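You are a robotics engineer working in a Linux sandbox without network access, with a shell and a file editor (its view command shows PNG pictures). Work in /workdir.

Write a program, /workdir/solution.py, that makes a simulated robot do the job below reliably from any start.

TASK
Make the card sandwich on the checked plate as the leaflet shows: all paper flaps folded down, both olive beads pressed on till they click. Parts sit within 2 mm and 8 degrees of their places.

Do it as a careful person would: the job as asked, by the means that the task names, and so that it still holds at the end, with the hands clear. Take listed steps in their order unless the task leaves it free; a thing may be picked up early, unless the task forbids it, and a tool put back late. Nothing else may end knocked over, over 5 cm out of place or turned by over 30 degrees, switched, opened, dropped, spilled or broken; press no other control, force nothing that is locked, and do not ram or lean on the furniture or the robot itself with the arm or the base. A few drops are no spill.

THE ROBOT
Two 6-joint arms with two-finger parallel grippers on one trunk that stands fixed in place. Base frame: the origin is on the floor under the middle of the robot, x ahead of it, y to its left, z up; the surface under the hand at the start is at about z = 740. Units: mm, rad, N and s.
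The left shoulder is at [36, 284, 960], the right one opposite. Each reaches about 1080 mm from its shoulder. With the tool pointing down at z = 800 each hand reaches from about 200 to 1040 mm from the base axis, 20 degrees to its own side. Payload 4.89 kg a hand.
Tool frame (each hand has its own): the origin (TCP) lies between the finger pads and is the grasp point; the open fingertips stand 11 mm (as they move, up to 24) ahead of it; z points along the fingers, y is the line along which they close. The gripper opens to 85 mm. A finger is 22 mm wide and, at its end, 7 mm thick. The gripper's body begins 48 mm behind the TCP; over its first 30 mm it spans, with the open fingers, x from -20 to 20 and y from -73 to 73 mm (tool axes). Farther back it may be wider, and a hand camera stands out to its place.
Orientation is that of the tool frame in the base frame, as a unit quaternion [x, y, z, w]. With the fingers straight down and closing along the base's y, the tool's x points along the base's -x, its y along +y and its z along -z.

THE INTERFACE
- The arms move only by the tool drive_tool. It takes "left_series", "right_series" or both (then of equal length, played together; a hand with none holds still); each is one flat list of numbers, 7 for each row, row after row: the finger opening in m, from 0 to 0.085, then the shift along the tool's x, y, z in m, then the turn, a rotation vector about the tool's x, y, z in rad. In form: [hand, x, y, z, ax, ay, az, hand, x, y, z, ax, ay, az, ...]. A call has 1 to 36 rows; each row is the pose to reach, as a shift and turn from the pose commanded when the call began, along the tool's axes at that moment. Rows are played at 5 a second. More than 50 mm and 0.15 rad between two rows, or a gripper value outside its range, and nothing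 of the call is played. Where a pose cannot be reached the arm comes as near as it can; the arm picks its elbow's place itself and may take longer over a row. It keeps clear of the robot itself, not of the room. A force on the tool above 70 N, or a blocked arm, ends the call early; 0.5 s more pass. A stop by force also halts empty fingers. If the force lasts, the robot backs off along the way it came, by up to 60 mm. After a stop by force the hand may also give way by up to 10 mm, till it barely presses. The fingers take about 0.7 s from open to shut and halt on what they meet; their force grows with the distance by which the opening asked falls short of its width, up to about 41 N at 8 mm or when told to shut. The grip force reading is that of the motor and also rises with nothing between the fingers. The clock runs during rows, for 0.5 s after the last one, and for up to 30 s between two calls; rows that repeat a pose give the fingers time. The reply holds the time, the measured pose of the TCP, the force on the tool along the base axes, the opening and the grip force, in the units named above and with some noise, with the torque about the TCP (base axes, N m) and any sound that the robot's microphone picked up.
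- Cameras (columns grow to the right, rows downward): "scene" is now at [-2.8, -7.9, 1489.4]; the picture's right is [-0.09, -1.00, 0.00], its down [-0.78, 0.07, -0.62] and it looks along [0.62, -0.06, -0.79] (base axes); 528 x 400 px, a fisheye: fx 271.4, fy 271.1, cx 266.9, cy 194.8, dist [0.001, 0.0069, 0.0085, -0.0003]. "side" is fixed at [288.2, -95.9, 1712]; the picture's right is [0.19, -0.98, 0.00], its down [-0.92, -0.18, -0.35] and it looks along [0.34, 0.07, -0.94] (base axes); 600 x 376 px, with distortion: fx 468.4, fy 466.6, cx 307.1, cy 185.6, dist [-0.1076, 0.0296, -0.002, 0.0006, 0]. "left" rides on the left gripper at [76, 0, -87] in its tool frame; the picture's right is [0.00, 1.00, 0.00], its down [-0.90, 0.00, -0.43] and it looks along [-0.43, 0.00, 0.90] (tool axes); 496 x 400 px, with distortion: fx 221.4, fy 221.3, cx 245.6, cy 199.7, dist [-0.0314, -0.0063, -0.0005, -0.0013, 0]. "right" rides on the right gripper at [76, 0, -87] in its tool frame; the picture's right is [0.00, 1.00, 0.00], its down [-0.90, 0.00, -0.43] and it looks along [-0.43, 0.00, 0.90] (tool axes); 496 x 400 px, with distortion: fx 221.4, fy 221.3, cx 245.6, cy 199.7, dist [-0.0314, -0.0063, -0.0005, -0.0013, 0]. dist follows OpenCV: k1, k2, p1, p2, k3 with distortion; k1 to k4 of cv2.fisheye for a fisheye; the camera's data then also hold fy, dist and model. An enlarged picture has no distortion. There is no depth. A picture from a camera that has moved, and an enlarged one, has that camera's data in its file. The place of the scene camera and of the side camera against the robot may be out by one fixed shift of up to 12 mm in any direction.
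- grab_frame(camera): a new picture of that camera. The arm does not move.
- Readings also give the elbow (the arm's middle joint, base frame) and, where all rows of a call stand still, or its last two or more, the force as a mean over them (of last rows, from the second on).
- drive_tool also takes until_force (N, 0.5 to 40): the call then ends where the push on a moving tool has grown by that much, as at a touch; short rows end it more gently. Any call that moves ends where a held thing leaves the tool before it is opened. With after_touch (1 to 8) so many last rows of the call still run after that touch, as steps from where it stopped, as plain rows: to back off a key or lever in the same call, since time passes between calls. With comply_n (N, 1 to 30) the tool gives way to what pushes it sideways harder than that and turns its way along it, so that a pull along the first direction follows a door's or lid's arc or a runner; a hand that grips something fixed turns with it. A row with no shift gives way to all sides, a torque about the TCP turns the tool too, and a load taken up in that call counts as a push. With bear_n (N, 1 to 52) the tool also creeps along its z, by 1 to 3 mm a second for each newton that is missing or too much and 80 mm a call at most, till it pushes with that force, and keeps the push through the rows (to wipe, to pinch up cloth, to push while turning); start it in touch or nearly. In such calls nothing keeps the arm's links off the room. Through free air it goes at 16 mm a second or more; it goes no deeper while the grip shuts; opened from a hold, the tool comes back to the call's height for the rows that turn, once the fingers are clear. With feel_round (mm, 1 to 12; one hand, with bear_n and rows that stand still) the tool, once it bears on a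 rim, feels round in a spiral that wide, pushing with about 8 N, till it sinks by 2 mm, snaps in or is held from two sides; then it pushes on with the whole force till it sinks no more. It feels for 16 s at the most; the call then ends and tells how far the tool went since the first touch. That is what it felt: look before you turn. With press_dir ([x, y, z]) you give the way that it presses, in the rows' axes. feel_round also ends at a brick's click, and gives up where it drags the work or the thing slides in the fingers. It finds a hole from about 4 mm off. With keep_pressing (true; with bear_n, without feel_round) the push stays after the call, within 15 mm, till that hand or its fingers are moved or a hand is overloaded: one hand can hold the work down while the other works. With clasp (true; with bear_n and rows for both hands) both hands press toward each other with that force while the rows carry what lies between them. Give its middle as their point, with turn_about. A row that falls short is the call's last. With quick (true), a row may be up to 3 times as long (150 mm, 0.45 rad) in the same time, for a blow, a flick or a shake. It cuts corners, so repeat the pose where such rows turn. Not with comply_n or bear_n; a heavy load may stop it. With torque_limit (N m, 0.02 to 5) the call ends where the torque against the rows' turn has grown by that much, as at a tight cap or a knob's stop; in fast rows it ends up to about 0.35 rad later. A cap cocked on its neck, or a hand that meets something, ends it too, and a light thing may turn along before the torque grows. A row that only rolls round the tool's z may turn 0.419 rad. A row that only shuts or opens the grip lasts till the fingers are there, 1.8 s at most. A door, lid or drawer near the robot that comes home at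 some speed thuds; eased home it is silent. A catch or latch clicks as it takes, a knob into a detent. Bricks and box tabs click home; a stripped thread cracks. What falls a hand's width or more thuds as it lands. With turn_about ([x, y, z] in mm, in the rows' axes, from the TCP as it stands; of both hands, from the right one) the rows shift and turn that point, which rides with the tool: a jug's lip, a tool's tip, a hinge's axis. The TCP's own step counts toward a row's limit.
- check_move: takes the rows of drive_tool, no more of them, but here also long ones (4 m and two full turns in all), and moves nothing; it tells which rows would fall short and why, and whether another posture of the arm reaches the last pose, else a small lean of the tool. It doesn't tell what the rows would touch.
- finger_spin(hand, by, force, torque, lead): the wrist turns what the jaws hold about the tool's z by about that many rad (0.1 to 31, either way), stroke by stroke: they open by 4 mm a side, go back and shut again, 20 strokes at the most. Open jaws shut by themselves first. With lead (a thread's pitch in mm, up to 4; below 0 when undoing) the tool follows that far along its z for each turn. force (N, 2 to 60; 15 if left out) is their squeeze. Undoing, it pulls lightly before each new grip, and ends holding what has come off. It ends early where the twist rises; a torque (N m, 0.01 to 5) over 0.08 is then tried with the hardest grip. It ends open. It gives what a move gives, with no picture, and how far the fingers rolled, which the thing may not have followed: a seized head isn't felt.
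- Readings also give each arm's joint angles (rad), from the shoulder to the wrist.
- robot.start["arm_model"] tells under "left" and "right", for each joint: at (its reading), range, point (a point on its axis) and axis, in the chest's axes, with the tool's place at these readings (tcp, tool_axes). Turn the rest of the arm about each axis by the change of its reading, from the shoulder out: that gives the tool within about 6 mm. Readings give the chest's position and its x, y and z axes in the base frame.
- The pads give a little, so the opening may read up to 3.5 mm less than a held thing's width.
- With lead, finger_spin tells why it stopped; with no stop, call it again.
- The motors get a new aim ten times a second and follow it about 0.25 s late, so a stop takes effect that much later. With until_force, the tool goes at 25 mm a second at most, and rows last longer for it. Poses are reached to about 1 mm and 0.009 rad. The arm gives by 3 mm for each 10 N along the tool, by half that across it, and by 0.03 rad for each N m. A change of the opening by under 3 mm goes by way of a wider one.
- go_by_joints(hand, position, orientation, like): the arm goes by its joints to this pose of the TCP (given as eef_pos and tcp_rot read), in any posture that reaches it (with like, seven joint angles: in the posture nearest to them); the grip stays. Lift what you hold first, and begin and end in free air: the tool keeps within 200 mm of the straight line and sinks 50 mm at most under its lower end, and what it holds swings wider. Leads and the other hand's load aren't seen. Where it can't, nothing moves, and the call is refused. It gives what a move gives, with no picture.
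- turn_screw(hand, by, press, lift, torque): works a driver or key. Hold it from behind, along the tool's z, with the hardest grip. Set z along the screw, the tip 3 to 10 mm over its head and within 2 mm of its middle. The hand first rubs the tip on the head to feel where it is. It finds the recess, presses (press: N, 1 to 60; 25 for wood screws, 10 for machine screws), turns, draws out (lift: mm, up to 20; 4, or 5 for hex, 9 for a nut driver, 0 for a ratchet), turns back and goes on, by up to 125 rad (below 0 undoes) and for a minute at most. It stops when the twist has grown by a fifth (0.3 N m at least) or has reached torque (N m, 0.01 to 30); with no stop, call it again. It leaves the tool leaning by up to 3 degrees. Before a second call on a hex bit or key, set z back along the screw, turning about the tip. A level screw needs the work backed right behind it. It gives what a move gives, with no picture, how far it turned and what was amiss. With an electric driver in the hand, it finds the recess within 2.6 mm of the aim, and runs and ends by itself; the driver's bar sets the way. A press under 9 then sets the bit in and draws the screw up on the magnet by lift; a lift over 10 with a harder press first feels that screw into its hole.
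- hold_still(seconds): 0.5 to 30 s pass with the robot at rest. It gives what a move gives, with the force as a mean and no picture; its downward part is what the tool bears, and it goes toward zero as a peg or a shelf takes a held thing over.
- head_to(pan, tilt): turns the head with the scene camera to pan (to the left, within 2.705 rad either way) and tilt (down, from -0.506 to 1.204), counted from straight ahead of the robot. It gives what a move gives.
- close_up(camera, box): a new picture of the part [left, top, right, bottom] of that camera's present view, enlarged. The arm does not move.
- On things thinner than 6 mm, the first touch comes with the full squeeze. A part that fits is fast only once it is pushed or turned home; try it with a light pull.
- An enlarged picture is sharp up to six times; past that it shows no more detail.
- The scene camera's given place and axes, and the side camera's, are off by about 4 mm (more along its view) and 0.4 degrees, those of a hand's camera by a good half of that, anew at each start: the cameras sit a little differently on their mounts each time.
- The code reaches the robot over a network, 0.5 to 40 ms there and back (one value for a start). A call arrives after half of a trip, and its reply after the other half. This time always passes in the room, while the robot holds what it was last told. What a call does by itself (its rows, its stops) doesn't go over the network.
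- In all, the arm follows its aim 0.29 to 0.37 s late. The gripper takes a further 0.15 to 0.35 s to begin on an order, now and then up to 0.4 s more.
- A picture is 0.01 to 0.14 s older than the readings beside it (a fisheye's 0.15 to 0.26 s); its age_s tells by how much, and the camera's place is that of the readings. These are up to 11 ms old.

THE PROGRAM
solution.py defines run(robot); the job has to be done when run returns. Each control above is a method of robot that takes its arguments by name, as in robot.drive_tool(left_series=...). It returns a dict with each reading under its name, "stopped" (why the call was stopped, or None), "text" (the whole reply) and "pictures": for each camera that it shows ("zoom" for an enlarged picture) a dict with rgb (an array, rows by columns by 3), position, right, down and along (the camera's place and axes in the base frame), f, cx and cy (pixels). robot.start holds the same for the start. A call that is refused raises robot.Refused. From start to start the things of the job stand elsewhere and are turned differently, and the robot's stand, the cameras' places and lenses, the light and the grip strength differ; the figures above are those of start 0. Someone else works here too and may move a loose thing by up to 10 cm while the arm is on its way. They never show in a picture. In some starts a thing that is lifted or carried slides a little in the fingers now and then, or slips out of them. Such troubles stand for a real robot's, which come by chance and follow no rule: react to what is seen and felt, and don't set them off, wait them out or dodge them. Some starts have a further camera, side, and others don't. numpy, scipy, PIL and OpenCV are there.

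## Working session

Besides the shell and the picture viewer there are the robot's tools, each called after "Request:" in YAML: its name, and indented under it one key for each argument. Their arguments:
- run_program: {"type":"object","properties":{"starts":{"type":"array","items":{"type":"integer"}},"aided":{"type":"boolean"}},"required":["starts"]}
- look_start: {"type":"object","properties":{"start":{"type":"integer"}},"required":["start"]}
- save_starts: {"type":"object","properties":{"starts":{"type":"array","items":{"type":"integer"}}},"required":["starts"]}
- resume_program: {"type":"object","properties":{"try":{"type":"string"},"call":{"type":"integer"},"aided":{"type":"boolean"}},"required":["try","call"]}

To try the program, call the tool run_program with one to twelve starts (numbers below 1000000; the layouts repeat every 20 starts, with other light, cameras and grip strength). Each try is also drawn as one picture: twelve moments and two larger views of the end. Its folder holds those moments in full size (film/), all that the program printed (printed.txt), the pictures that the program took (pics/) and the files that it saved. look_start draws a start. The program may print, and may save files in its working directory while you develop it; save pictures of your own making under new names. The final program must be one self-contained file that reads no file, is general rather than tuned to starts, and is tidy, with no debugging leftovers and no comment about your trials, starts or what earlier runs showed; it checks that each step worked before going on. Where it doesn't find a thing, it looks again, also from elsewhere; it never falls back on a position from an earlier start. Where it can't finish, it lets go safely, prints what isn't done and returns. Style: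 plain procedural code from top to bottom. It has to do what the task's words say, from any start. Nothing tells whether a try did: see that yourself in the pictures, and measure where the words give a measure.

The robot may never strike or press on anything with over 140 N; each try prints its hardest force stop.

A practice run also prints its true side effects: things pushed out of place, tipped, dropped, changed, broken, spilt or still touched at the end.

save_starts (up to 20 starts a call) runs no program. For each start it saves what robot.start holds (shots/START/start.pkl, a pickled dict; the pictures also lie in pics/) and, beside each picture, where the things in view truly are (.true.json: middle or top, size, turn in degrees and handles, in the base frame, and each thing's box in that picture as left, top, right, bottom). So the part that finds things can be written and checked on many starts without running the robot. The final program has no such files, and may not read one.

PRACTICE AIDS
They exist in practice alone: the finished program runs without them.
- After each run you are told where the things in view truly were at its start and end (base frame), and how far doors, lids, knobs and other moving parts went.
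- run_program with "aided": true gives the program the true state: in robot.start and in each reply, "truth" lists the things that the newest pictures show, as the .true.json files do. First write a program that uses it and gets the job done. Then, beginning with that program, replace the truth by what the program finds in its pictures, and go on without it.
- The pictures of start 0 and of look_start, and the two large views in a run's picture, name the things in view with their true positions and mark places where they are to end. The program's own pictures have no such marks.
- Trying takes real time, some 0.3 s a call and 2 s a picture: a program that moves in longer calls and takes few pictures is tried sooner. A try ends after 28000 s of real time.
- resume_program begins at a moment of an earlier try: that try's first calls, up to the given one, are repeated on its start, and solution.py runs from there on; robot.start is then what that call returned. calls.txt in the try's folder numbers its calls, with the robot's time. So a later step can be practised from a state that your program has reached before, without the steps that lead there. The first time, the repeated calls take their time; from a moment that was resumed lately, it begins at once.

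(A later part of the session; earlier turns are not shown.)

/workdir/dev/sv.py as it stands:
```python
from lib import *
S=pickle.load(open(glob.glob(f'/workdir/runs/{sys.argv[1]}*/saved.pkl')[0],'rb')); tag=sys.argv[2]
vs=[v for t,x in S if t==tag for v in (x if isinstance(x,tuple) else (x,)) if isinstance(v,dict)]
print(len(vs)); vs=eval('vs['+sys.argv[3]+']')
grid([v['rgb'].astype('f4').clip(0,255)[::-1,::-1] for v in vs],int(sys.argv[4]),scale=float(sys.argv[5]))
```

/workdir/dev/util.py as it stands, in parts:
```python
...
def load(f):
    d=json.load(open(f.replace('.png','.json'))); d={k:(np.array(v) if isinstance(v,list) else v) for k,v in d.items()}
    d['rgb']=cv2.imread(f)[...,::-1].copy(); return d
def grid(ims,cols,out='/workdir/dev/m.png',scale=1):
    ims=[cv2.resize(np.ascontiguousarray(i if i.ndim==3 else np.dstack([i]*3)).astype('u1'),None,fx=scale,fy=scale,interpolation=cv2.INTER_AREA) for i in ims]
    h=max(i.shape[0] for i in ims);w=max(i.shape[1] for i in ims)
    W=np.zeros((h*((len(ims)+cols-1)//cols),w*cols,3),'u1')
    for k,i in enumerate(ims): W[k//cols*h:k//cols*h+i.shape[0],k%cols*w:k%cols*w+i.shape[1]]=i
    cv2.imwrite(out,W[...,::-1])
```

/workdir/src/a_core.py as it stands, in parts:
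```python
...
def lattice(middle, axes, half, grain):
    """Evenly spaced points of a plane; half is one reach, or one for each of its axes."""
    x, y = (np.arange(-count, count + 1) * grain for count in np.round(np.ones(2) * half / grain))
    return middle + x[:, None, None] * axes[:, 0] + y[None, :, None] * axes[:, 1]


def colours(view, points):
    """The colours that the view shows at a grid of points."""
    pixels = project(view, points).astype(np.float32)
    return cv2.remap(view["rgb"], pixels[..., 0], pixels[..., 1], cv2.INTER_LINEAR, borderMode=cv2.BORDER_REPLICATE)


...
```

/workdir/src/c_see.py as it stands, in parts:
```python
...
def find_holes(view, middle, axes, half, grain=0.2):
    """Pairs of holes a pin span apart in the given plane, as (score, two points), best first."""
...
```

Request:
resume_program:
  try: "020_start36"
  call: 207
  aided: true

```text
start 36: the program ran to its end; ended at 322 s after 30 calls; force stops 0; side effects: club bacon is still touched; picture: runs/022_start36/film.png
truly, at the start (base frame, mm): pale bread tile middle [657.0, 115.0, 767.0], turned -90.0 degrees; punched lettuce card middle [833.0, -265.0, 766.0], turned -86.0 degrees; punched ham card middle [833.0, 195.0, 766.0], turned -96.0 degrees; punched cheese card middle [833.0, -160.0, 766.0], turned -82.0 degrees; punched onion card middle [745.0, -265.0, 766.0], turned -93.0 degrees; dark bread tile middle [657.0, -185.0, 767.0], turned -90.0 degrees; punched bacon card middle [745.0, 90.0, 766.0], turned -86.0 degrees; punched tomato card middle [833.0, 90.0, 766.0], turned -96.0 degrees; punched egg card middle [745.0, 195.0, 766.0], turned -82.0 degrees; seeded bread tile middle [745.0, -160.0, 767.0], turned -90.0 degrees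; olive bead middle [643.0, 227.0, 762.0], turned -179.0 degrees; olive bead middle [649.0, -334.0, 748.0], turned -163.0 degrees; dark bread tile near flap middle [624.0, -185.0, 775.0], turned to 60.0 degrees (shut 180.0, open 0.0); dark bread tile right flap middle [657.0, -216.0, 775.0], turned to 67.0 degrees (shut 180.0, open 0.0); dark bread tile left flap middle [657.0, -155.0, 775.0], turned to 70.0 degrees (shut 180.0, open 0.0); dark bread tile far flap middle [689.0, -185.0, 775.0], turned to 64.0 degrees (shut 180.0, open 0.0)
truly, at the end (base frame, mm): pale bread tile middle [716.0, -36.0, 769.0], turned -90.0 degrees; punched lettuce card middle [716.0, -36.0, 774.0], turned -90.0 degrees; punched ham card middle [715.0, -36.0, 777.0], turned -90.0 degrees; punched cheese card middle [716.0, -36.0, 780.0], turned -90.0 degrees; punched onion card middle [715.0, -36.0, 783.0], turned -90.0 degrees; dark bread tile middle [715.0, -36.0, 788.0], turned -90.0 degrees; punched bacon card middle [745.0, 91.0, 846.0], turned -86.0 degrees; punched tomato card middle [833.0, 90.0, 766.0], turned -96.0 degrees; punched egg card middle [745.0, 195.0, 766.0], turned -82.0 degrees; seeded bread tile middle [745.0, -160.0, 767.0], turned -90.0 degrees; olive bead middle [643.0, 227.0, 762.0], turned -179.0 degrees; olive bead middle [649.0, -334.0, 748.0], turned -163.0 degrees; dark bread tile left flap middle [715.0, -13.0, 791.0], turned to 180.0 degrees (shut 180.0, open 0.0); pale bread tile left flap middle [716.0, -13.0, 772.0], turned to 180.0 degrees (shut 180.0, open 0.0); dark bread tile far flap middle [740.0, -36.0, 791.0], turned to 180.0 degrees (shut 180.0, open 0.0); dark bread tile near flap middle [690.0, -36.0, 791.0], turned to 180.0 degrees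 (shut 180.0, open 0.0)
truly, parts that move: dark bread tile near flap turns from 180 (shut) to 0 (open) degrees: 60 at the start, 60 to 180 on the way, 180 at the end; dark bread tile right flap turns from 180 (shut) to 0 (open) degrees: 67 at the start, 66.9 to 180 on the way, 180 at the end; dark bread tile left flap turns from 180 (shut) to 0 (open) degrees: 70 at the start, 69.8 to 180 on the way, 180 at the end; dark bread tile far flap turns from 180 (shut) to 0 (open) degrees: 64 at the start, 64 to 180 on the way, 180 at the end; pale bread tile right flap turns from 180 (shut) to 0 (open) degrees: 67 at the start, 67 to 180 on the way, 180 at the end; pale bread tile near flap turns from 180 (shut) to 0 (open) degrees: 60 at the start, 60 to 180 on the way, 180 at the end; pale bread tile far flap turns from 180 (shut) to 0 (open) degrees: 64 at the start, 64 to 180 on the way, 180 at the end; pale bread tile left flap turns from 180 (shut) to 0 (open) degrees: 70 at the start, 69.9 to 180 on the way, 180 at the end
```

```bash
cd /workdir; cut -c1-300 runs/022_start36/log.txt; ls runs/022_start36/pics
```

```text
[310] [([745.0, 90.0, 766.0], -86.0, 1)]
[310] lift l [744.7  90.2 779.2] [-0.23 -0.01  3.9 ] tip 762.0 F [-0.4, -0.5, 0.9] op 65.8 33.0  []
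[311] [([745.0, 90.0, 772.0], -86.0, 1)]
[311] lift l [744.5  90.5 785.6] [-0.23 -0.01  3.9 ] tip 768.4 F [0.2, 0.0, -0.3] op 65.8 32.7  []
[311] [([745.0, 89.0, 777.0], -86.0, 1)]
[311] lift l [744.6  89.4 790.8] [-0.23 -0.01  3.9 ] tip 773.6 F [-0.3, -0.6, 0.4] op 65.8 33.2  []
[312] [([745.0, 90.0, 784.0], -86.0, 1)]
[312] lift l [744.5  90.2 797. ] [-0.23 -0.01  3.9 ] tip 779.8 F [0.5, 0.2, 0.2] op 65.8 33.2  []
[313] [([745.0, 90.0, 790.0], -86.0, 1)]
[313] lift l [744.4  90.3 802.8] [-0.23 -0.01  3.9 ] tip 785.6 F [0.4, 0.5, 0.6] op 65.8 33.2  []
[314] [([745.0, 91.0, 792.0], -86.0, 1)]
[314] lift l [744.4  91.4 808.8] [-0.23 -0.01  3.9 ] tip 791.6 F [-0.2, 0.1, 0.5] op 65.8 33.7  []
[315] [([744.0, 91.0, 798.0], -86.0, 1)]
[315] lift l [743.8  91.5 815.4] [-0.23 -0.01  3.9 ] tip 798.2 F [-0.3, 0.5, 0.7] op 65.8 39.2  []
[316] [([744.0, 90.0, 803.0], -86.0, 1)]
[316] lift l [743.6  90.4 820.4] [-0.23 -0.01  3.9 ] tip 803.2 F [0.2, -0.1, 0.3] op 65.8 39.6  []
[317] [([744.0, 91.0, 810.0], -86.0, 1)]
[317] lift l [743.7  91.5 827.5] [-0.23 -0.01  3.9 ] tip 810.3 F [-1.1, 0.0, 0.0] op 65.8 39.1  []
[318] [([744.0, 91.0, 815.0], -86.0, 1)]
[318] lift l [743.7  91.5 832.8] [-0.23 -0.01  3.9 ] tip 815.6 F [-0.5, 0.7, 1.0] op 65.8 39.1  []
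[319] [([745.0, 91.0, 822.0], -86.0, 1)]
[319] lift l [744.6  91.6 839. ] [-0.23 -0.01  3.9 ] tip 821.8 F [0.5, -0.6, -0.4] op 65.8 38.7  []
[319] [([744.0, 90.0, 828.0], -86.0, 1)]
[319] lift l [743.9  90.5 845.1] [-0.23 -0.01  3.9 ] tip 827.9 F [0.1, 0.2, 0.2] op 65.8 38.8  []
[320] [([744.0, 90.0, 833.0], -86.0, 1)]
[320] lift l [744.   90.2 850.5] [-0.23 -0.01  3.9 ] tip 833.3 F [1.0, -0.3, -0.7] op 65.8 38.6  []
[321] [([744.0, 91.0, 839.0], -86.0, 1)]
[321] lift l [743.7  91.4 856.2] [-0.23  0.11  3.9 ] tip 839.0 F [-0.7, -0.2, 0.5] op 65.8 39.1  []
243_left.json
243_left.png
244_zoom.json
244_zoom.png
246_left.json
246_left.png
248_left.json
248_left.png
250_left.json
250_left.png
252_left.json
252_left.png
254_left.json
254_left.png
255_zoom.json
255_zoom.png
257_left.json
257_left.png
259_left.json
259_left.png
261_left.json
261_left.png
263_left.json
263_left.png
265_left.json
265_left.png
267_left.json
267_left.png
269_left.json
269_left.png
271_left.json
271_left.png
```

```bash
cd /workdir; for s in 24 39 34; do echo "#### $s"; grep -E "=====|held|stopped|track 2.5" runs/020_start$s/log.txt | sed 's/stopped in row.*//; s/call //' | cut -c1-150 | awk '/===== bead/{exit} {print}' | awk '{printf "%s%s", (/=====/?"\n":" | "), $0}' | sed -E 's/\[[0-9]+\] +//g; s/ +/ /g' ; echo; done
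```

```text
#### 24

===== pale bread | held [-0.64 -0.01 0.44] [ 0.61 -1.48] 31.678 | track 2.5 [-0.17 0.01 0. ] 0.01 91 90 | track 2.5 [ 0.19 -0.09 0. ] 0.007 137 117
===== lettuce | held [ 1.11 -0.07 0.32] [-0.2 -1.11] 31.537 | {'until_force': 4} r [ 614.4 -135.1 823.3] [0.11 1.03 0.11] tip 806.8 F [-0.3, 0.0, 0.4] op 68.6 35.1 | track 2.5 [-0.41 -0.87 0. ] -0.055 105 102
===== ham | held [ 1.69 -0.71 -0.1 ] [0.43 0.38] 30.972 | {'until_force': 4} l [ 612.4 -134.7 826.4] [-0. -0.34 -0.23] tip 808.8 F [0.4, -0.6, 0.0] op 64.1 32.5 | track 2.5 [-0.66 -0.29 0. ] -0.078 114 107
===== cheese | held [2.15 0.33 0.14] [ 0.13 -0.42] 31.268 | {'until_force': 4} r [ 611. -136.2 829.8] [0.1 0.35 5.84] tip 809.6 F [0.7, 0.2, 1.1] op 53.6 31.0 | track 2.5 [-1.23 -0.38 0. ] 0.208 105 103
===== onion | held [ 0.8 -0.2 -0. ] [0. 0.] 31.113 | track 2.5 [-0.26 0.03 0. ] 0.193 97 96
===== dark bread | held [-0.19 -1. 0.11] [-0.1 -0.38] 31.254 | track 2.5 [-0.43 -0.22 0. ] 0.234 70 70 | track 2.5 [-0.14 -0.28 0. ] 0.21 78 78
===== bacon | held [ 0.61 -0.58 0.22] [ 0.19 -0.76] 31.397 | {'until_force': 4} l [ 612.8 -136.5 828.5] [ 0. 0.57 -0. ] tip 811.4 F [0.6, 0.6, 0.7] op 66.0 32.8 | {'until_force': 10} l [ 612.8 -136.2 826.4] [0.11 0.57 0.11] tip 809.3 F [-0.6, -0.2, -1.0] op 66.0 32.3 | track 2.5 [-0.82 -0.27 0. ] 0.397 72 70
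===== tomato | held [-0.31 -0.52 -0.21] [0.33 0.77] 30.83 | track 2.5 [-0.03 -0.25 0. ] 0.393 73 72
===== egg | held [ 0.31 -0.48 0.22] [-0.32 -0.76] 31.396 | track 2.5 [-0.29 -0.03 0. ] 0.365 70 70
===== seeded bread | held [-0.3 0.3 0. ] [-0.52 -0. ] 31.114 | track 2.5 [-0.31 -0.2 0. ] 0.272 59 56
#### 39

===== pale bread | held [0.2 1. 0. ] [ 0. -0.] 31.113 | {'until_force': 4} l [615.1 13.8 828.9] [ 0.16 -0. -90. ] tip 810.3 F [-0.6, -1.2, -0.5] op 60.6 14.8 | track 2.5 [ 0.36 -0.53 0. ] -0.041 94 92 | track 2.5 [ 0.08 -0.29 0. ] -0.055 145 118
===== lettuce | held [-1.61 -0.22 -0.1 ] [-0.1 0.37] 30.972 | {'until_force': 4} r [617. 15.6 827. ] [ 0.11 -0.57 -0.34] tip 810.6 F [-0.8, 0.9, 0.0] op 68.7 25.1 | track 2.5 [0.62 0.26 0. ] -0.294 116 109
===== ham | held [-2.9 0.12 -0. ] [-0.52 0. ] 31.114 | {'until_force': 4} l [620.1 14.2 831. ] [ 0. -0.11 0.46] tip 813.3 F [-0.4, -0.4, 0.0] op 63.9 25.3 | track 2.5 [1.4 0.05 0. ] 0.34 121 115
===== cheese | held [ 1.98 0.12 -0.09] [-0.15 0.26] 31.016 | track 2.5 [-0.19 0.34 0. ] 0.157 111 106
===== onion | held [-0.99 -0.19 0.11] [ 0.1 -0.38] 31.254 | track 2.5 [0.03 0.32 0. ] 0.244 105 104
===== dark bread | held [-0.19 -0.6 0.1 ] [-0.09 -0.37] 31.254 | track 2.5 [-0.11 0.34 0. ] 0.225 67 67 | track 2.5 [-0.23 0.16 0. ] 0.227 86 84
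===== bacon | held [ 0.59 -0.21 -0.11] [-0.1 0.38] 30.972 | track 2.5 [0.06 0.08 0. ] 0.248 75 72
===== tomato | held [-1.11 -0.32 -0.11] [0.41 0.38] 30.972 | {'until_force': 10} l [619.1 14.1 814.3] [-0. -0.34 -0.23] tip 795.1 F [0.1, 0.0, 0.9] op 58.0 24.4 | track 2.5 [ 0.35 -0.22 0. ] 0.179 77 72
===== egg | held [ 0.89 -0.31 -0.1 ] [0.42 0.38] 30.972 | track 2.5 [-0.01 0.15 0. ] 0.155 74 74
===== seeded bread | held [-1.21 0.04 0.43] [-0.63 -1.45] 31.678 | {'until_force': 10} r [619.9 15.7 820.6] [-0.01 1.49 0.57] tip 801.1 F [-0.5, 0.4, 1.1] op 56.9 24.8 | track 2.5 [-0.25 0.32 0. ] 0.033 67 64
#### 34

===== pale bread | held [ 0.63 0.02 -0.32] [-0.74 1.14] 30.689 | track 2.5 [-0.37 -0.33 0. ] -0.024 85 85 | track 2.5 [-0.27 0.01 0. ] -0.015 128 115
===== lettuce | held [-0.6 0.2 -0. ] [0. 0.] 31.113 | track 2.5 [ 0.1 -0.12 0. ] 0.12 107 105
===== ham | held [ 0.2 0.79 -0.12] [-0.1 0.38] 30.972 | track 2.5 [ 0.15 -0.31 0. ] 0.019 106 104
===== cheese | held [ 0.06 0.4 -0.25] [0.25 0.71] 30.86 | track 2.5 [-0.32 0.07 0. ] 0.162 108 105
===== onion | held [-0.2 -0. 0. ] [-1.05 -0.01] 31.118 | track 2.5 [-0.22 0.45 0. ] 0.184 94 94
===== dark bread | held [ 0.2 -0. 0. ] [ 0. -0.] 31.113 | track 2.5 [0.01 0.23 0. ] 0.192 68 68 | track 2.5 [ 0.19 -0.05 0. ] 0.19 77 77
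===== bacon | held [-0.21 0.59 -0.12] [-0.1 0.38] 30.972 | track 2.5 [0.07 0.34 0. ] 0.052 65 64
===== tomato | held [ 0.19 0.77 -0.35] [-0.31 1.17] 30.691 | track 2.5 [-0.04 0.21 0. ] 0.022 63 60
===== egg | held [ 0.09 0.69 -0.11] [0.42 0.39] 30.972 | track 2.5 [0.34 0.05 0. ] 0.058 67 67
===== seeded bread | held [-0.81 0.58 -0.34] [-0.3 1.17] 30.691 | {'until_force': 4} r [616.4 -35.5 830. ] [ 0. -1.15 0.46] tip 810.4 F [-0.4, 0.1, 0.9] op 56.7 34.4 | track 2.5 [-0.04 -0.09 0. ] 0.091 65 64
```

```bash
cd /workdir/dev; cat lib.py util.py ed.py; python sv.py 020_start36 card 12:24 4 0.6
```

```text
from util import *
import os
for f in sorted(glob.glob('/workdir/src/*.py'))+['/workdir/dev/dbg.py']: exec(compile(open(f).read(),f,'exec'))
def datasets(): return [pickle.load(open(f,'rb')) for f in sorted(glob.glob('/workdir/runs/01[12]*/D.pkl'))]
import json,glob,sys,numpy as np,cv2,pickle
np.set_printoptions(precision=2,suppress=True,linewidth=200)
def load(f):
    d=json.load(open(f.replace('.png','.json'))); d={k:(np.array(v) if isinstance(v,list) else v) for k,v in d.items()}
    d['rgb']=cv2.imread(f)[...,::-1].copy(); return d
def grid(ims,cols,out='/workdir/dev/m.png',scale=1):
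    ims=[cv2.resize(np.ascontiguousarray(i if i.ndim==3 else np.dstack([i]*3)).astype('u1'),None,fx=scale,fy=scale,interpolation=cv2.INTER_AREA) for i in ims]
    h=max(i.shape[0] for i in ims);w=max(i.shape[1] for i in ims)
    W=np.zeros((h*((len(ims)+cols-1)//cols),w*cols,3),'u1')
    for k,i in enumerate(ims): W[k//cols*h:k//cols*h+i.shape[0],k%cols*w:k%cols*w+i.shape[1]]=i
    cv2.imwrite(out,W[...,::-1])
import re,glob
def sub(name,new):
    for f in glob.glob('/workdir/src/*.py'):
        s=open(f).read(); m=re.search(r'^def '+name+r'\(.*?(?=^def |^# ----|\Z)',s,re.S|re.M)
        if m: open(f,'w').write(s[:m.start()]+(new.strip('\n')+'\n\n\n' if new else '')+s[m.end():]); return
    raise SystemExit('no '+name)
def rep(a,b):
    hits=[f for f in glob.glob('/workdir/src/*.py') for _ in range(open(f).read().count(a))]
    assert len(hits)==1,(a,hits); s=open(hits[0]).read(); open(hits[0],'w').write(s.replace(a,b))
48
```

View /workdir/dev/m.png

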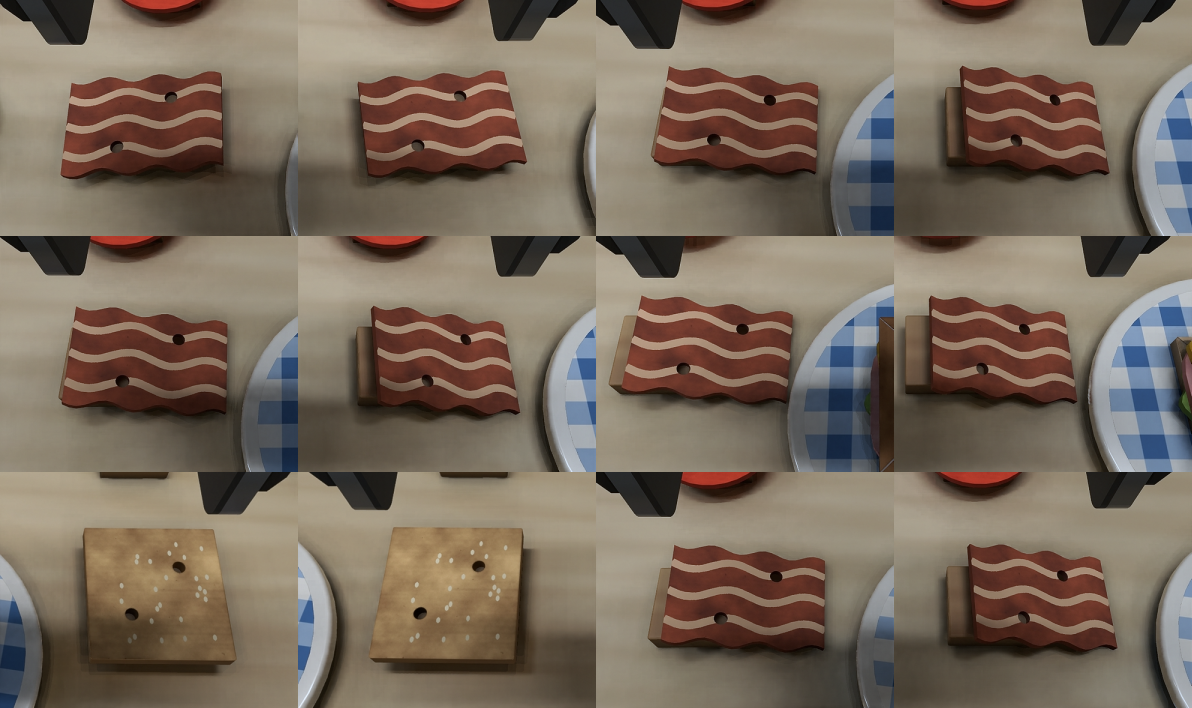

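```bash
cd /workdir/dev; cat > h2.py <<'E'
from lib import *
ims=[]
for s in (24,39,34,36):
    S=pickle.load(open(f'/workdir/runs/020_start{s}/saved.pkl','rb'))
    for k,(m,ax,v) in enumerate([x for t,x in S if t=='held']):
        v=dict(v,rgb=v['rgb'].astype('f4'))
        if s in(24,39):
            P=lattice(m,ax,22,0.2); im=colours(v,P).clip(0,255).astype('u1').copy()
            pr=find_holes(v,m,ax,30)
            for h in pr[0][1]:
                q=((h-m)@ax)[:2]/0.2+110
                cv2.drawMarker(im,(int(round(q[1])),int(round(q[0]))),(0,255,255),cv2.MARKER_CROSS,27,1)
            ims.append(im[::-1,::-1])
grid(ims,5,scale=1.15)
E
python h2.py; grep -h " card " ../runs/020_start{24,39}/log.txt | cut -c1-140
```

```text
[61] card pale bread [556.55  14.5  764.53] [546.11  25.81 767.78 568.26   3.77 767.76]
[121] card lettuce [ 733.8  -365.5   764.53] [ 720.94 -354.68  766.31  744.44 -375.08  766.28]
[155] card ham [732.3   95.5  764.53] [722.87 107.06 765.27 742.41  82.88 765.61]
[188] card cheese [ 733.55 -259.75  764.53] [ 720.3  -251.09  765.59  745.17 -269.8   765.59]
[214] card onion [ 645.05 -365.25  764.53] [ 633.79 -354.16  766.72  654.55 -377.3   766.74]
[242] card dark bread [ 557.05 -284.75  764.53] [ 545.44 -274.65  769.24  567.23 -296.59  769.58]
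[300] card bacon [644.8  -10.   764.53] [633.15  -0.34 764.88 656.7  -20.71 764.89]
[326] card tomato [732.55  -9.75 764.53] [722.67   1.65 766.31 742.2  -22.35 766.3 ]
[351] card egg [644.05  95.25 764.53] [632.06 103.9  765.65 656.92  85.2  765.64]
[381] card seeded bread [ 645.8  -259.5   764.53] [ 633.83 -249.49  768.39  655.91 -271.47  768.38]
[61] card pale bread [557.78 164.27 764.78] [545.98 175.75 768.67 567.94 153.78 768.68]
[122] card lettuce [ 735.53 -215.73  764.78] [ 721.31 -205.06  766.9   744.63 -225.44  766.95]
[155] card ham [734.28 244.77 764.78] [723.08 256.89 766.23 742.73 232.74 765.86]
[187] card cheese [ 735.53 -110.23  764.78] [ 720.48 -100.93  766.91  745.2  -119.73  766.92]
[214] card onion [ 646.78 -215.73  764.78] [ 634.82 -203.48  766.91  655.58 -226.83  766.93]
[242] card dark bread [ 559.03 -134.48  764.78] [ 546.14 -124.22  769.37  567.9  -146.19  769.76]
[298] card bacon [641.78 128.77 764.78] [633.35 150.03 766.24 656.68 129.57 766.23]
[324] card tomato [733.53 139.52 764.78] [723.61 151.87 765.51 743.05 127.69 765.86]
[350] card egg [645.53 244.77 764.78] [632.69 254.22 765.85 657.36 235.44 766.21]
[380] card seeded bread [ 648.03 -109.73  764.78] [ 634.3   -99.03  768.92  656.39 -121.16  768.97]
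```

View /workdir/dev/m.png

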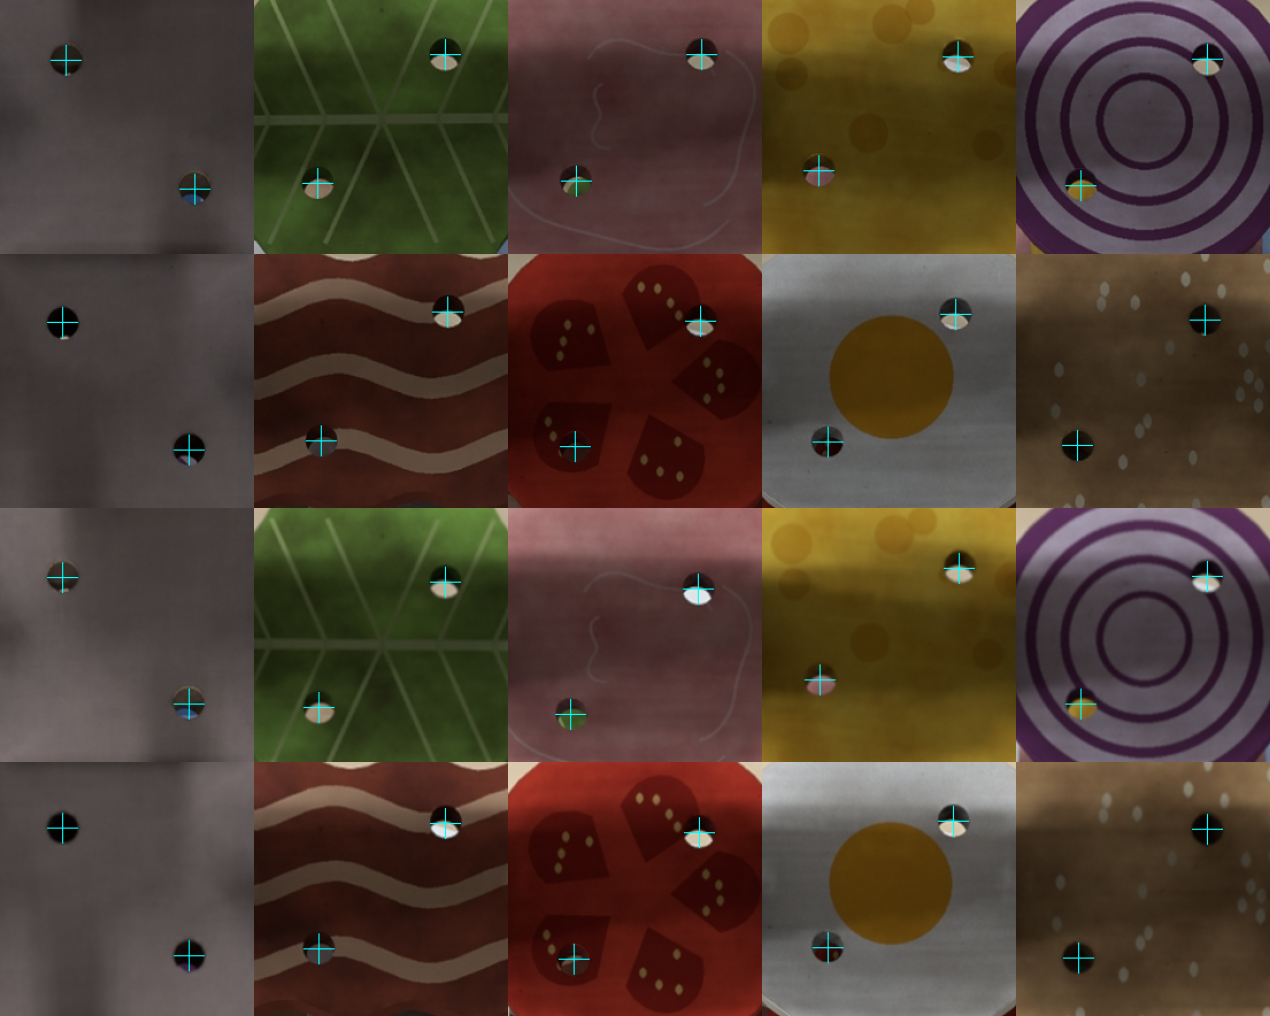

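```bash
cd /workdir; awk '/===== lettuce/,/===== onion/' runs/020_start24/log.txt | grep -v "shows\|flaps\|follow" | sed 's/(.* hand).*//' | cut -c1-170; awk '/===== lettuce/,/===== cheese/' runs/020_start39/log.txt | grep -v "shows\|flaps\|follow" | sed 's/(.* hand).*//'| cut -c1-170; cat runs/020_start36/pics/083_zoom.json | tr -d '\n ' 
```

```text
[111] ===== lettuce
[111] CHECKPOINT lettuce 82
[121] card lettuce [ 733.8  -365.5   764.53] [ 720.94 -354.68  766.31  744.44 -375.08  766.28]
[123] again [(1.82, array([-0.3, -0.2,  0. ]))]
[126]   call {'until_force': 4} r [ 731.9 -365.   772.5] [0.11 0.   3.78] tip 761.5 F [-0.5, -0.7, 0.5] op 85.3 0.0  []
[130] grip r [ 731.4 -365.1  777.4] [0.11 0.12 4.24] tip 760.9 F [0.4, -0.9, -0.5] op 68.6 35.3  []
[134] held [ 1.11 -0.07  0.32] [-0.2  -1.11] 31.537
[134] track 1.5 [0.2  0.45 0.  ] -0.047 73 68
[138]   call {'until_force': 4} r [ 614.4 -135.1  823.3] [0.11 1.03 0.11] tip 806.8 F [-0.3, 0.0, 0.4] op 68.6 35.1 stopped in row 8 
[141]   call {'until_force': 10} r [ 613.2 -135.3  788. ] [0.11 1.03 0.11] tip 771.5 F [-0.5, 0.1, 0.0] op 68.6 35.2  []
[146] track 2.5 [-0.41 -0.87  0.  ] -0.055 105 102
[146] ===== ham
[146] CHECKPOINT ham 103
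[155] card ham [732.3   95.5  764.53] [722.87 107.06 765.27 742.41  82.88 765.61]
[157] again [(1.85, array([ 0.1, -0.2,  0. ]))]
[160]   call {'until_force': 4} l [731.8  94.7 772.2] [ 0.   -0.   -5.96] tip 759.8 F [-0.3, 0.9, -0.4] op 80.8 0.1  []
[163] grip l [731.   94.7 776.8] [ 0.   -0.   -5.96] tip 759.2 F [0.0, -1.4, 0.3] op 64.1 32.3  []
[168] held [ 1.69 -0.71 -0.1 ] [0.43 0.38] 30.972
[168] track 1.5 [ 0.27 -0.41  0.  ] 0.051 54 54
[171]   call {'until_force': 4} l [ 612.4 -134.7  826.4] [-0.   -0.34 -0.23] tip 808.8 F [0.4, -0.6, 0.0] op 64.1 32.5 stopped in row 8 
[174]   call {'until_force': 10} l [ 612.9 -135.7  793.7] [-0.   -0.46 -0.69] tip 776.1 F [-0.9, 1.6, 3.0] op 64.1 32.6  []
[179] track 2.5 [-0.66 -0.29  0.  ] -0.078 114 107
[179] ===== cheese
[179] CHECKPOINT cheese 124
[188] card cheese [ 733.55 -259.75  764.53] [ 720.3  -251.09  765.59  745.17 -269.8   765.59]
[190] again [(1.84, array([0.3, 0. , 0. ]))]
[193]   call {'until_force': 4} r [ 730.7 -259.5  775.1] [-0.03  0.23 14.25] tip 759.2 F [0.5, 1.1, -0.5] op 70.7 0.0  []
[196] grip r [ 730.6 -259.6  780.3] [-0.13  0.1  14.25] tip 760.1 F [1.3, 0.0, 2.2] op 53.6 31.0  []
[199] held [2.15 0.33 0.14] [ 0.13 -0.42] 31.268
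[199] track 1.5 [-0.08  0.61  0.  ] -0.161 62 59
[202]   call {'until_force': 4} r [ 611.  -136.2  829.8] [0.1  0.35 5.84] tip 809.6 F [0.7, 0.2, 1.1] op 53.6 31.0 stopped in row 8 
[205]   call {'until_force': 10} r [ 612.  -136.1  799.2] [0.1  0.35 5.84] tip 779.0 F [0.4, -0.7, 2.3] op 53.6 30.3  []
[210] track 2.5 [-1.23 -0.38  0.  ] 0.208 105 103
[210] ===== onion
[114] ===== lettuce
[114] CHECKPOINT lettuce 82
[122] card lettuce [ 735.53 -215.73  764.78] [ 721.31 -205.06  766.9   744.63 -225.44  766.95]
[124] again [(1.84, array([-0.4,  0. ,  0. ]))]
[128]   call {'until_force': 4} r [ 734.2 -213.8  772.5] [-0.01  0.23  3.67] tip 761.5 F [-0.3, -0.3, 0.4] op 85.3 0.1  []
[130] grip r [ 734.  -213.7  776.9] [-0.01  0.23  4.13] tip 760.5 F [0.0, 0.2, 1.3] op 68.7 25.1  []
[135] held [-1.61 -0.22 -0.1 ] [-0.1   0.37] 30.972
[135] track 1.5 [-0.02 -0.28  0.  ] -0.167 71 66
[138]   call {'until_force': 4} r [617.   15.6 827. ] [ 0.11 -0.57 -0.34] tip 810.6 F [-0.8, 0.9, 0.0] op 68.7 25.1 stopped in row 8 
[141]   call {'until_force': 10} r [618.   14.3 786.8] [0.11 0.   0.23] tip 770.4 F [0.4, 0.6, -0.1] op 68.7 24.9  []
[146] track 2.5 [0.62 0.26 0.  ] -0.294 116 109
[146] ===== ham
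[146] CHECKPOINT ham 103
[155] card ham [734.28 244.77 764.78] [723.08 256.89 766.23 742.73 232.74 765.86]
[157] again [(1.85, array([-0.2,  0. ,  0. ]))]
[160]   call {'until_force': 4} l [735.6 244.4 775.3] [ 0.13  0.22 -5.62] tip 762.7 F [0.5, 0.6, -0.1] op 80.2 0.1  []
[163] grip l [735.6 245.5 779.9] [ 0.13  0.22 -5.96] tip 762.2 F [-0.2, -0.3, 0.1] op 63.9 25.5  []
[167] held [-2.9   0.12 -0.  ] [-0.52  0.  ] 31.114
[167] track 1.5 [ 0.15 -0.3   0.  ] -0.148 55 55
[170]   call {'until_force': 4} l [620.1  14.2 831. ] [ 0.   -0.11  0.46] tip 813.3 F [-0.4, -0.4, 0.0] op 63.9 25.3 stopped in row 8 
[173]   call {'until_force': 10} l [620.   14.9 794.9] [-0.11 -0.12  0.46] tip 777.2 F [0.0, -0.4, 0.7] op 63.9 24.7  []
[178] track 2.5 [1.4  0.05 0.  ] 0.34 121 115
[178] ===== cheese
{"position":[708.2,-34.8,950.8],"right":[0.0024,1.0,-0.0025],"down":[0.9028,-0.0011,0.43],"along":[0.43,-0.0033,-0.9028],"f":462.2,"cx":247.0,"cy":403.9,"age_s":0.032}
```

```bash
cd /workdir; awk '/===== bead/{p=1} p' runs/020_start24/log.txt | grep -v "shows\|flaps\|follow\|press\|track" | sed 's/(.* hand).*//; s/np.float64//g' | cut -c1-190; cd dev; python sv.py 020_start24 bead 0:20 5 0.5
```

```text
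[401] ===== bead left
[405] blob [ 505.59 -207.05  764.53] [ 505.68 -203.    750.7 ] 0.178 [30, 40]
[405] cap [ 508.19 -204.32  744.77] [ 2.51 -1.32  3.56] 0.345
[405] bead [ 507.06 -203.47  747.93   -0.2     0.09    0.98] 0.547 -0.039
[408] grips [(-8, -5, 0.0185), (7, -5, 0.0187), (22, -5, 0.0224), (-23, -5, 0.0228)]
[409] again [ 0.32 -0.78]
[412]   call {'until_force': 4} r [ 502.3 -203.2  775.8] [ 0.11 -0.01 -7.91] tip 751.9 F [0.8, 0.4, -0.2] op 24.5 0.1 stopped in row 9 
[417] blob [ 507.06 -203.47  747.93] [ 505.55 -202.91  750.34] 0.058 [35, 47]
[417] cap [ 508.02 -204.38  744.93] [ 2.47 -1.47  4.09] 0.158
[419] grips [(15, -5, 0.0206), (-30, -5, 0.0262), (30, -5, 0.0269), (-45, -5, 0.0353)]
[421] again [1.67 0.74]
[423]   call {'until_force': 4} r [ 502.5 -206.1  776. ] [-0.14  0.21 14.95] tip 752.1 F [0.5, 0.3, 0.7] op 24.5 0.0 stopped in row 8 
[429] blob [ 508.02 -204.38  744.93] [ 505.59 -202.91  750.5 ] 0.03 [37, 50]
[429] cap [ 508.07 -204.31  745.23] [ 2.48 -1.4   4.23] 0.086
[430] grips [(-30, -5, 0.0259), (-45, -5, 0.0349), (45, -5, 0.0354), (-30, 0, 0.0355)]
[433] again [ 0.05 -0.43]
[435]   call {'until_force': 4} r [ 503.5 -201.1  776. ] [  0.06   0.22 -30.13] tip 752.1 F [-0.1, 0.5, -0.3] op 24.2 0.1 stopped in row 8 
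[441] blob [ 508.07 -204.31  745.23] [ 505.47 -202.75  751.04] 0.202 [36, 52]
[441] cap [ 508.3  -204.42  744.78] [ 2.83 -1.67  3.24] 0.259
[441] bead [ 507.65 -203.83  747.23    0.53   -0.39   -0.76] 0.619 -0.007
[448] blob [533.94 -42.68 764.53] [534.17 -43.29 761.64] 0.077 [33, 32]
[448] cap [534.39 -43.46 761.46] [ 0.22 -0.17  9.32] 0.108
[450] grips [(0, 0, 0.0004), (-15, 0, 0.0008), (15, 0, 0.0009), (0, 5, 0.0023)]
[451] again [ 0.01 -0.4 ]
[454]   call {'until_force': 4} l [533.7 -43.1 778. ] [0.11 0.   0.23] tip 754.1 F [0.0, 0.0, -0.8] op 24.7 0.1  []
[457] grip l [534.  -43.  777.9] [0.11 0.   0.23] tip 753.6 F [1.2, -0.2, 0.2] op 15.4 33.2  []
[464]   call {'until_force': 5} l [ 599.9 -124.6  837.4] [  0.06  -0.15 -44.82] tip 813.1 F [1.4, 1.2, 0.8] op 15.4 33.2  []
[466]   call {} l [ 600.1 -124.5  835.3] [  0.17  -0.19 -44.77] tip 811.0 F [1.1, 4.0, 2.6] op 15.4 33.1  ['heard: snap']
[473] blob [ 600.66 -125.05  818.03] [ 600.85 -125.21  819.96] 0.243 [34, 34]
[473] cap [ 600.85 -125.52  817.5 ] [ 0.   -0.31  7.03] 0.033
[473] ===== bead right
[477] blob [832.06  22.17 764.53] [817.7   23.32 784.58] 0.179 [20, 19]
[477] cap [816.62  23.28 773.18] [-1.08 -0.04 -1.9 ] 0.09
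[477] bead [816.14  23.14 781.39  -0.42   0.01  -0.91] 1.026 0.68
[492] blob [ 505.79 -206.88  764.53] [ 505.99 -203.09  750.06] 0.078 [30, 40]
[492] cap [ 508.53 -204.49  744.25] [ 2.55 -1.41  3.69] 0.218
[492] bead [ 508.25 -204.34  746.4     0.6    -0.38   -0.7 ] 0.557 0.044
[494] grips [(-17, -5, 0.027), (-32, -5, 0.0288), (-2, -5, 0.0293), (13, -5, 0.0299)]
[496] again [ 0.63 -0.85]
[498]   call {'until_force': 4} r [ 504.  -203.2  775.8] [ -0.02  -0.11 -17.49] tip 752.1 F [1.0, 0.6, 0.3] op 27.3 0.6 stopped in row 9 
[504] blob [ 508.25 -204.34  746.4 ] [ 505.62 -202.72  750.51] 0.127 [36, 49]
[504] cap [ 508.17 -204.14  745.  ] [ 2.54 -1.42  3.99] 0.247
[506] grips [(0, -5, 0.0199), (15, -5, 0.0208), (30, -5, 0.0269), (45, -5, 0.0367)]
[507] again [ 1.28 -0.1 ]
[510]   call {'until_force': 4} r [ 504.1 -204.2  763.9] [0.23 0.23 0.11] tip 740.0 F [-0.6, 1.1, 0.5] op 24.2 0.2 stopped in row 12 
[515] grip r [ 503.1 -204.1  765.2] [-0.23  0.23  0.11] tip 740.9 F [0.1, -0.1, 0.1] op 15.0 36.1  []
[521]   call {'until_force': 5} r [ 619.8 -144.   842.3] [  0.04   0.11 -44.67] tip 818.0 F [2.2, -1.9, 0.3] op 15.0 35.6  []
[526]   call {} r [ 620.7 -144.3  834.1] [  0.    -0.   -44.67] tip 809.8 F [1.9, -2.6, 3.7] op 15.0 36.5  ['heard: snap']
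[534] blob [ 622.93 -147.3   818.03] [ 621.87 -145.86  821.75] 0.116 [35, 35]
[534] cap [ 621.85 -145.89  818.57] [-0.03 -0.03  6.33] 0.181
20
```

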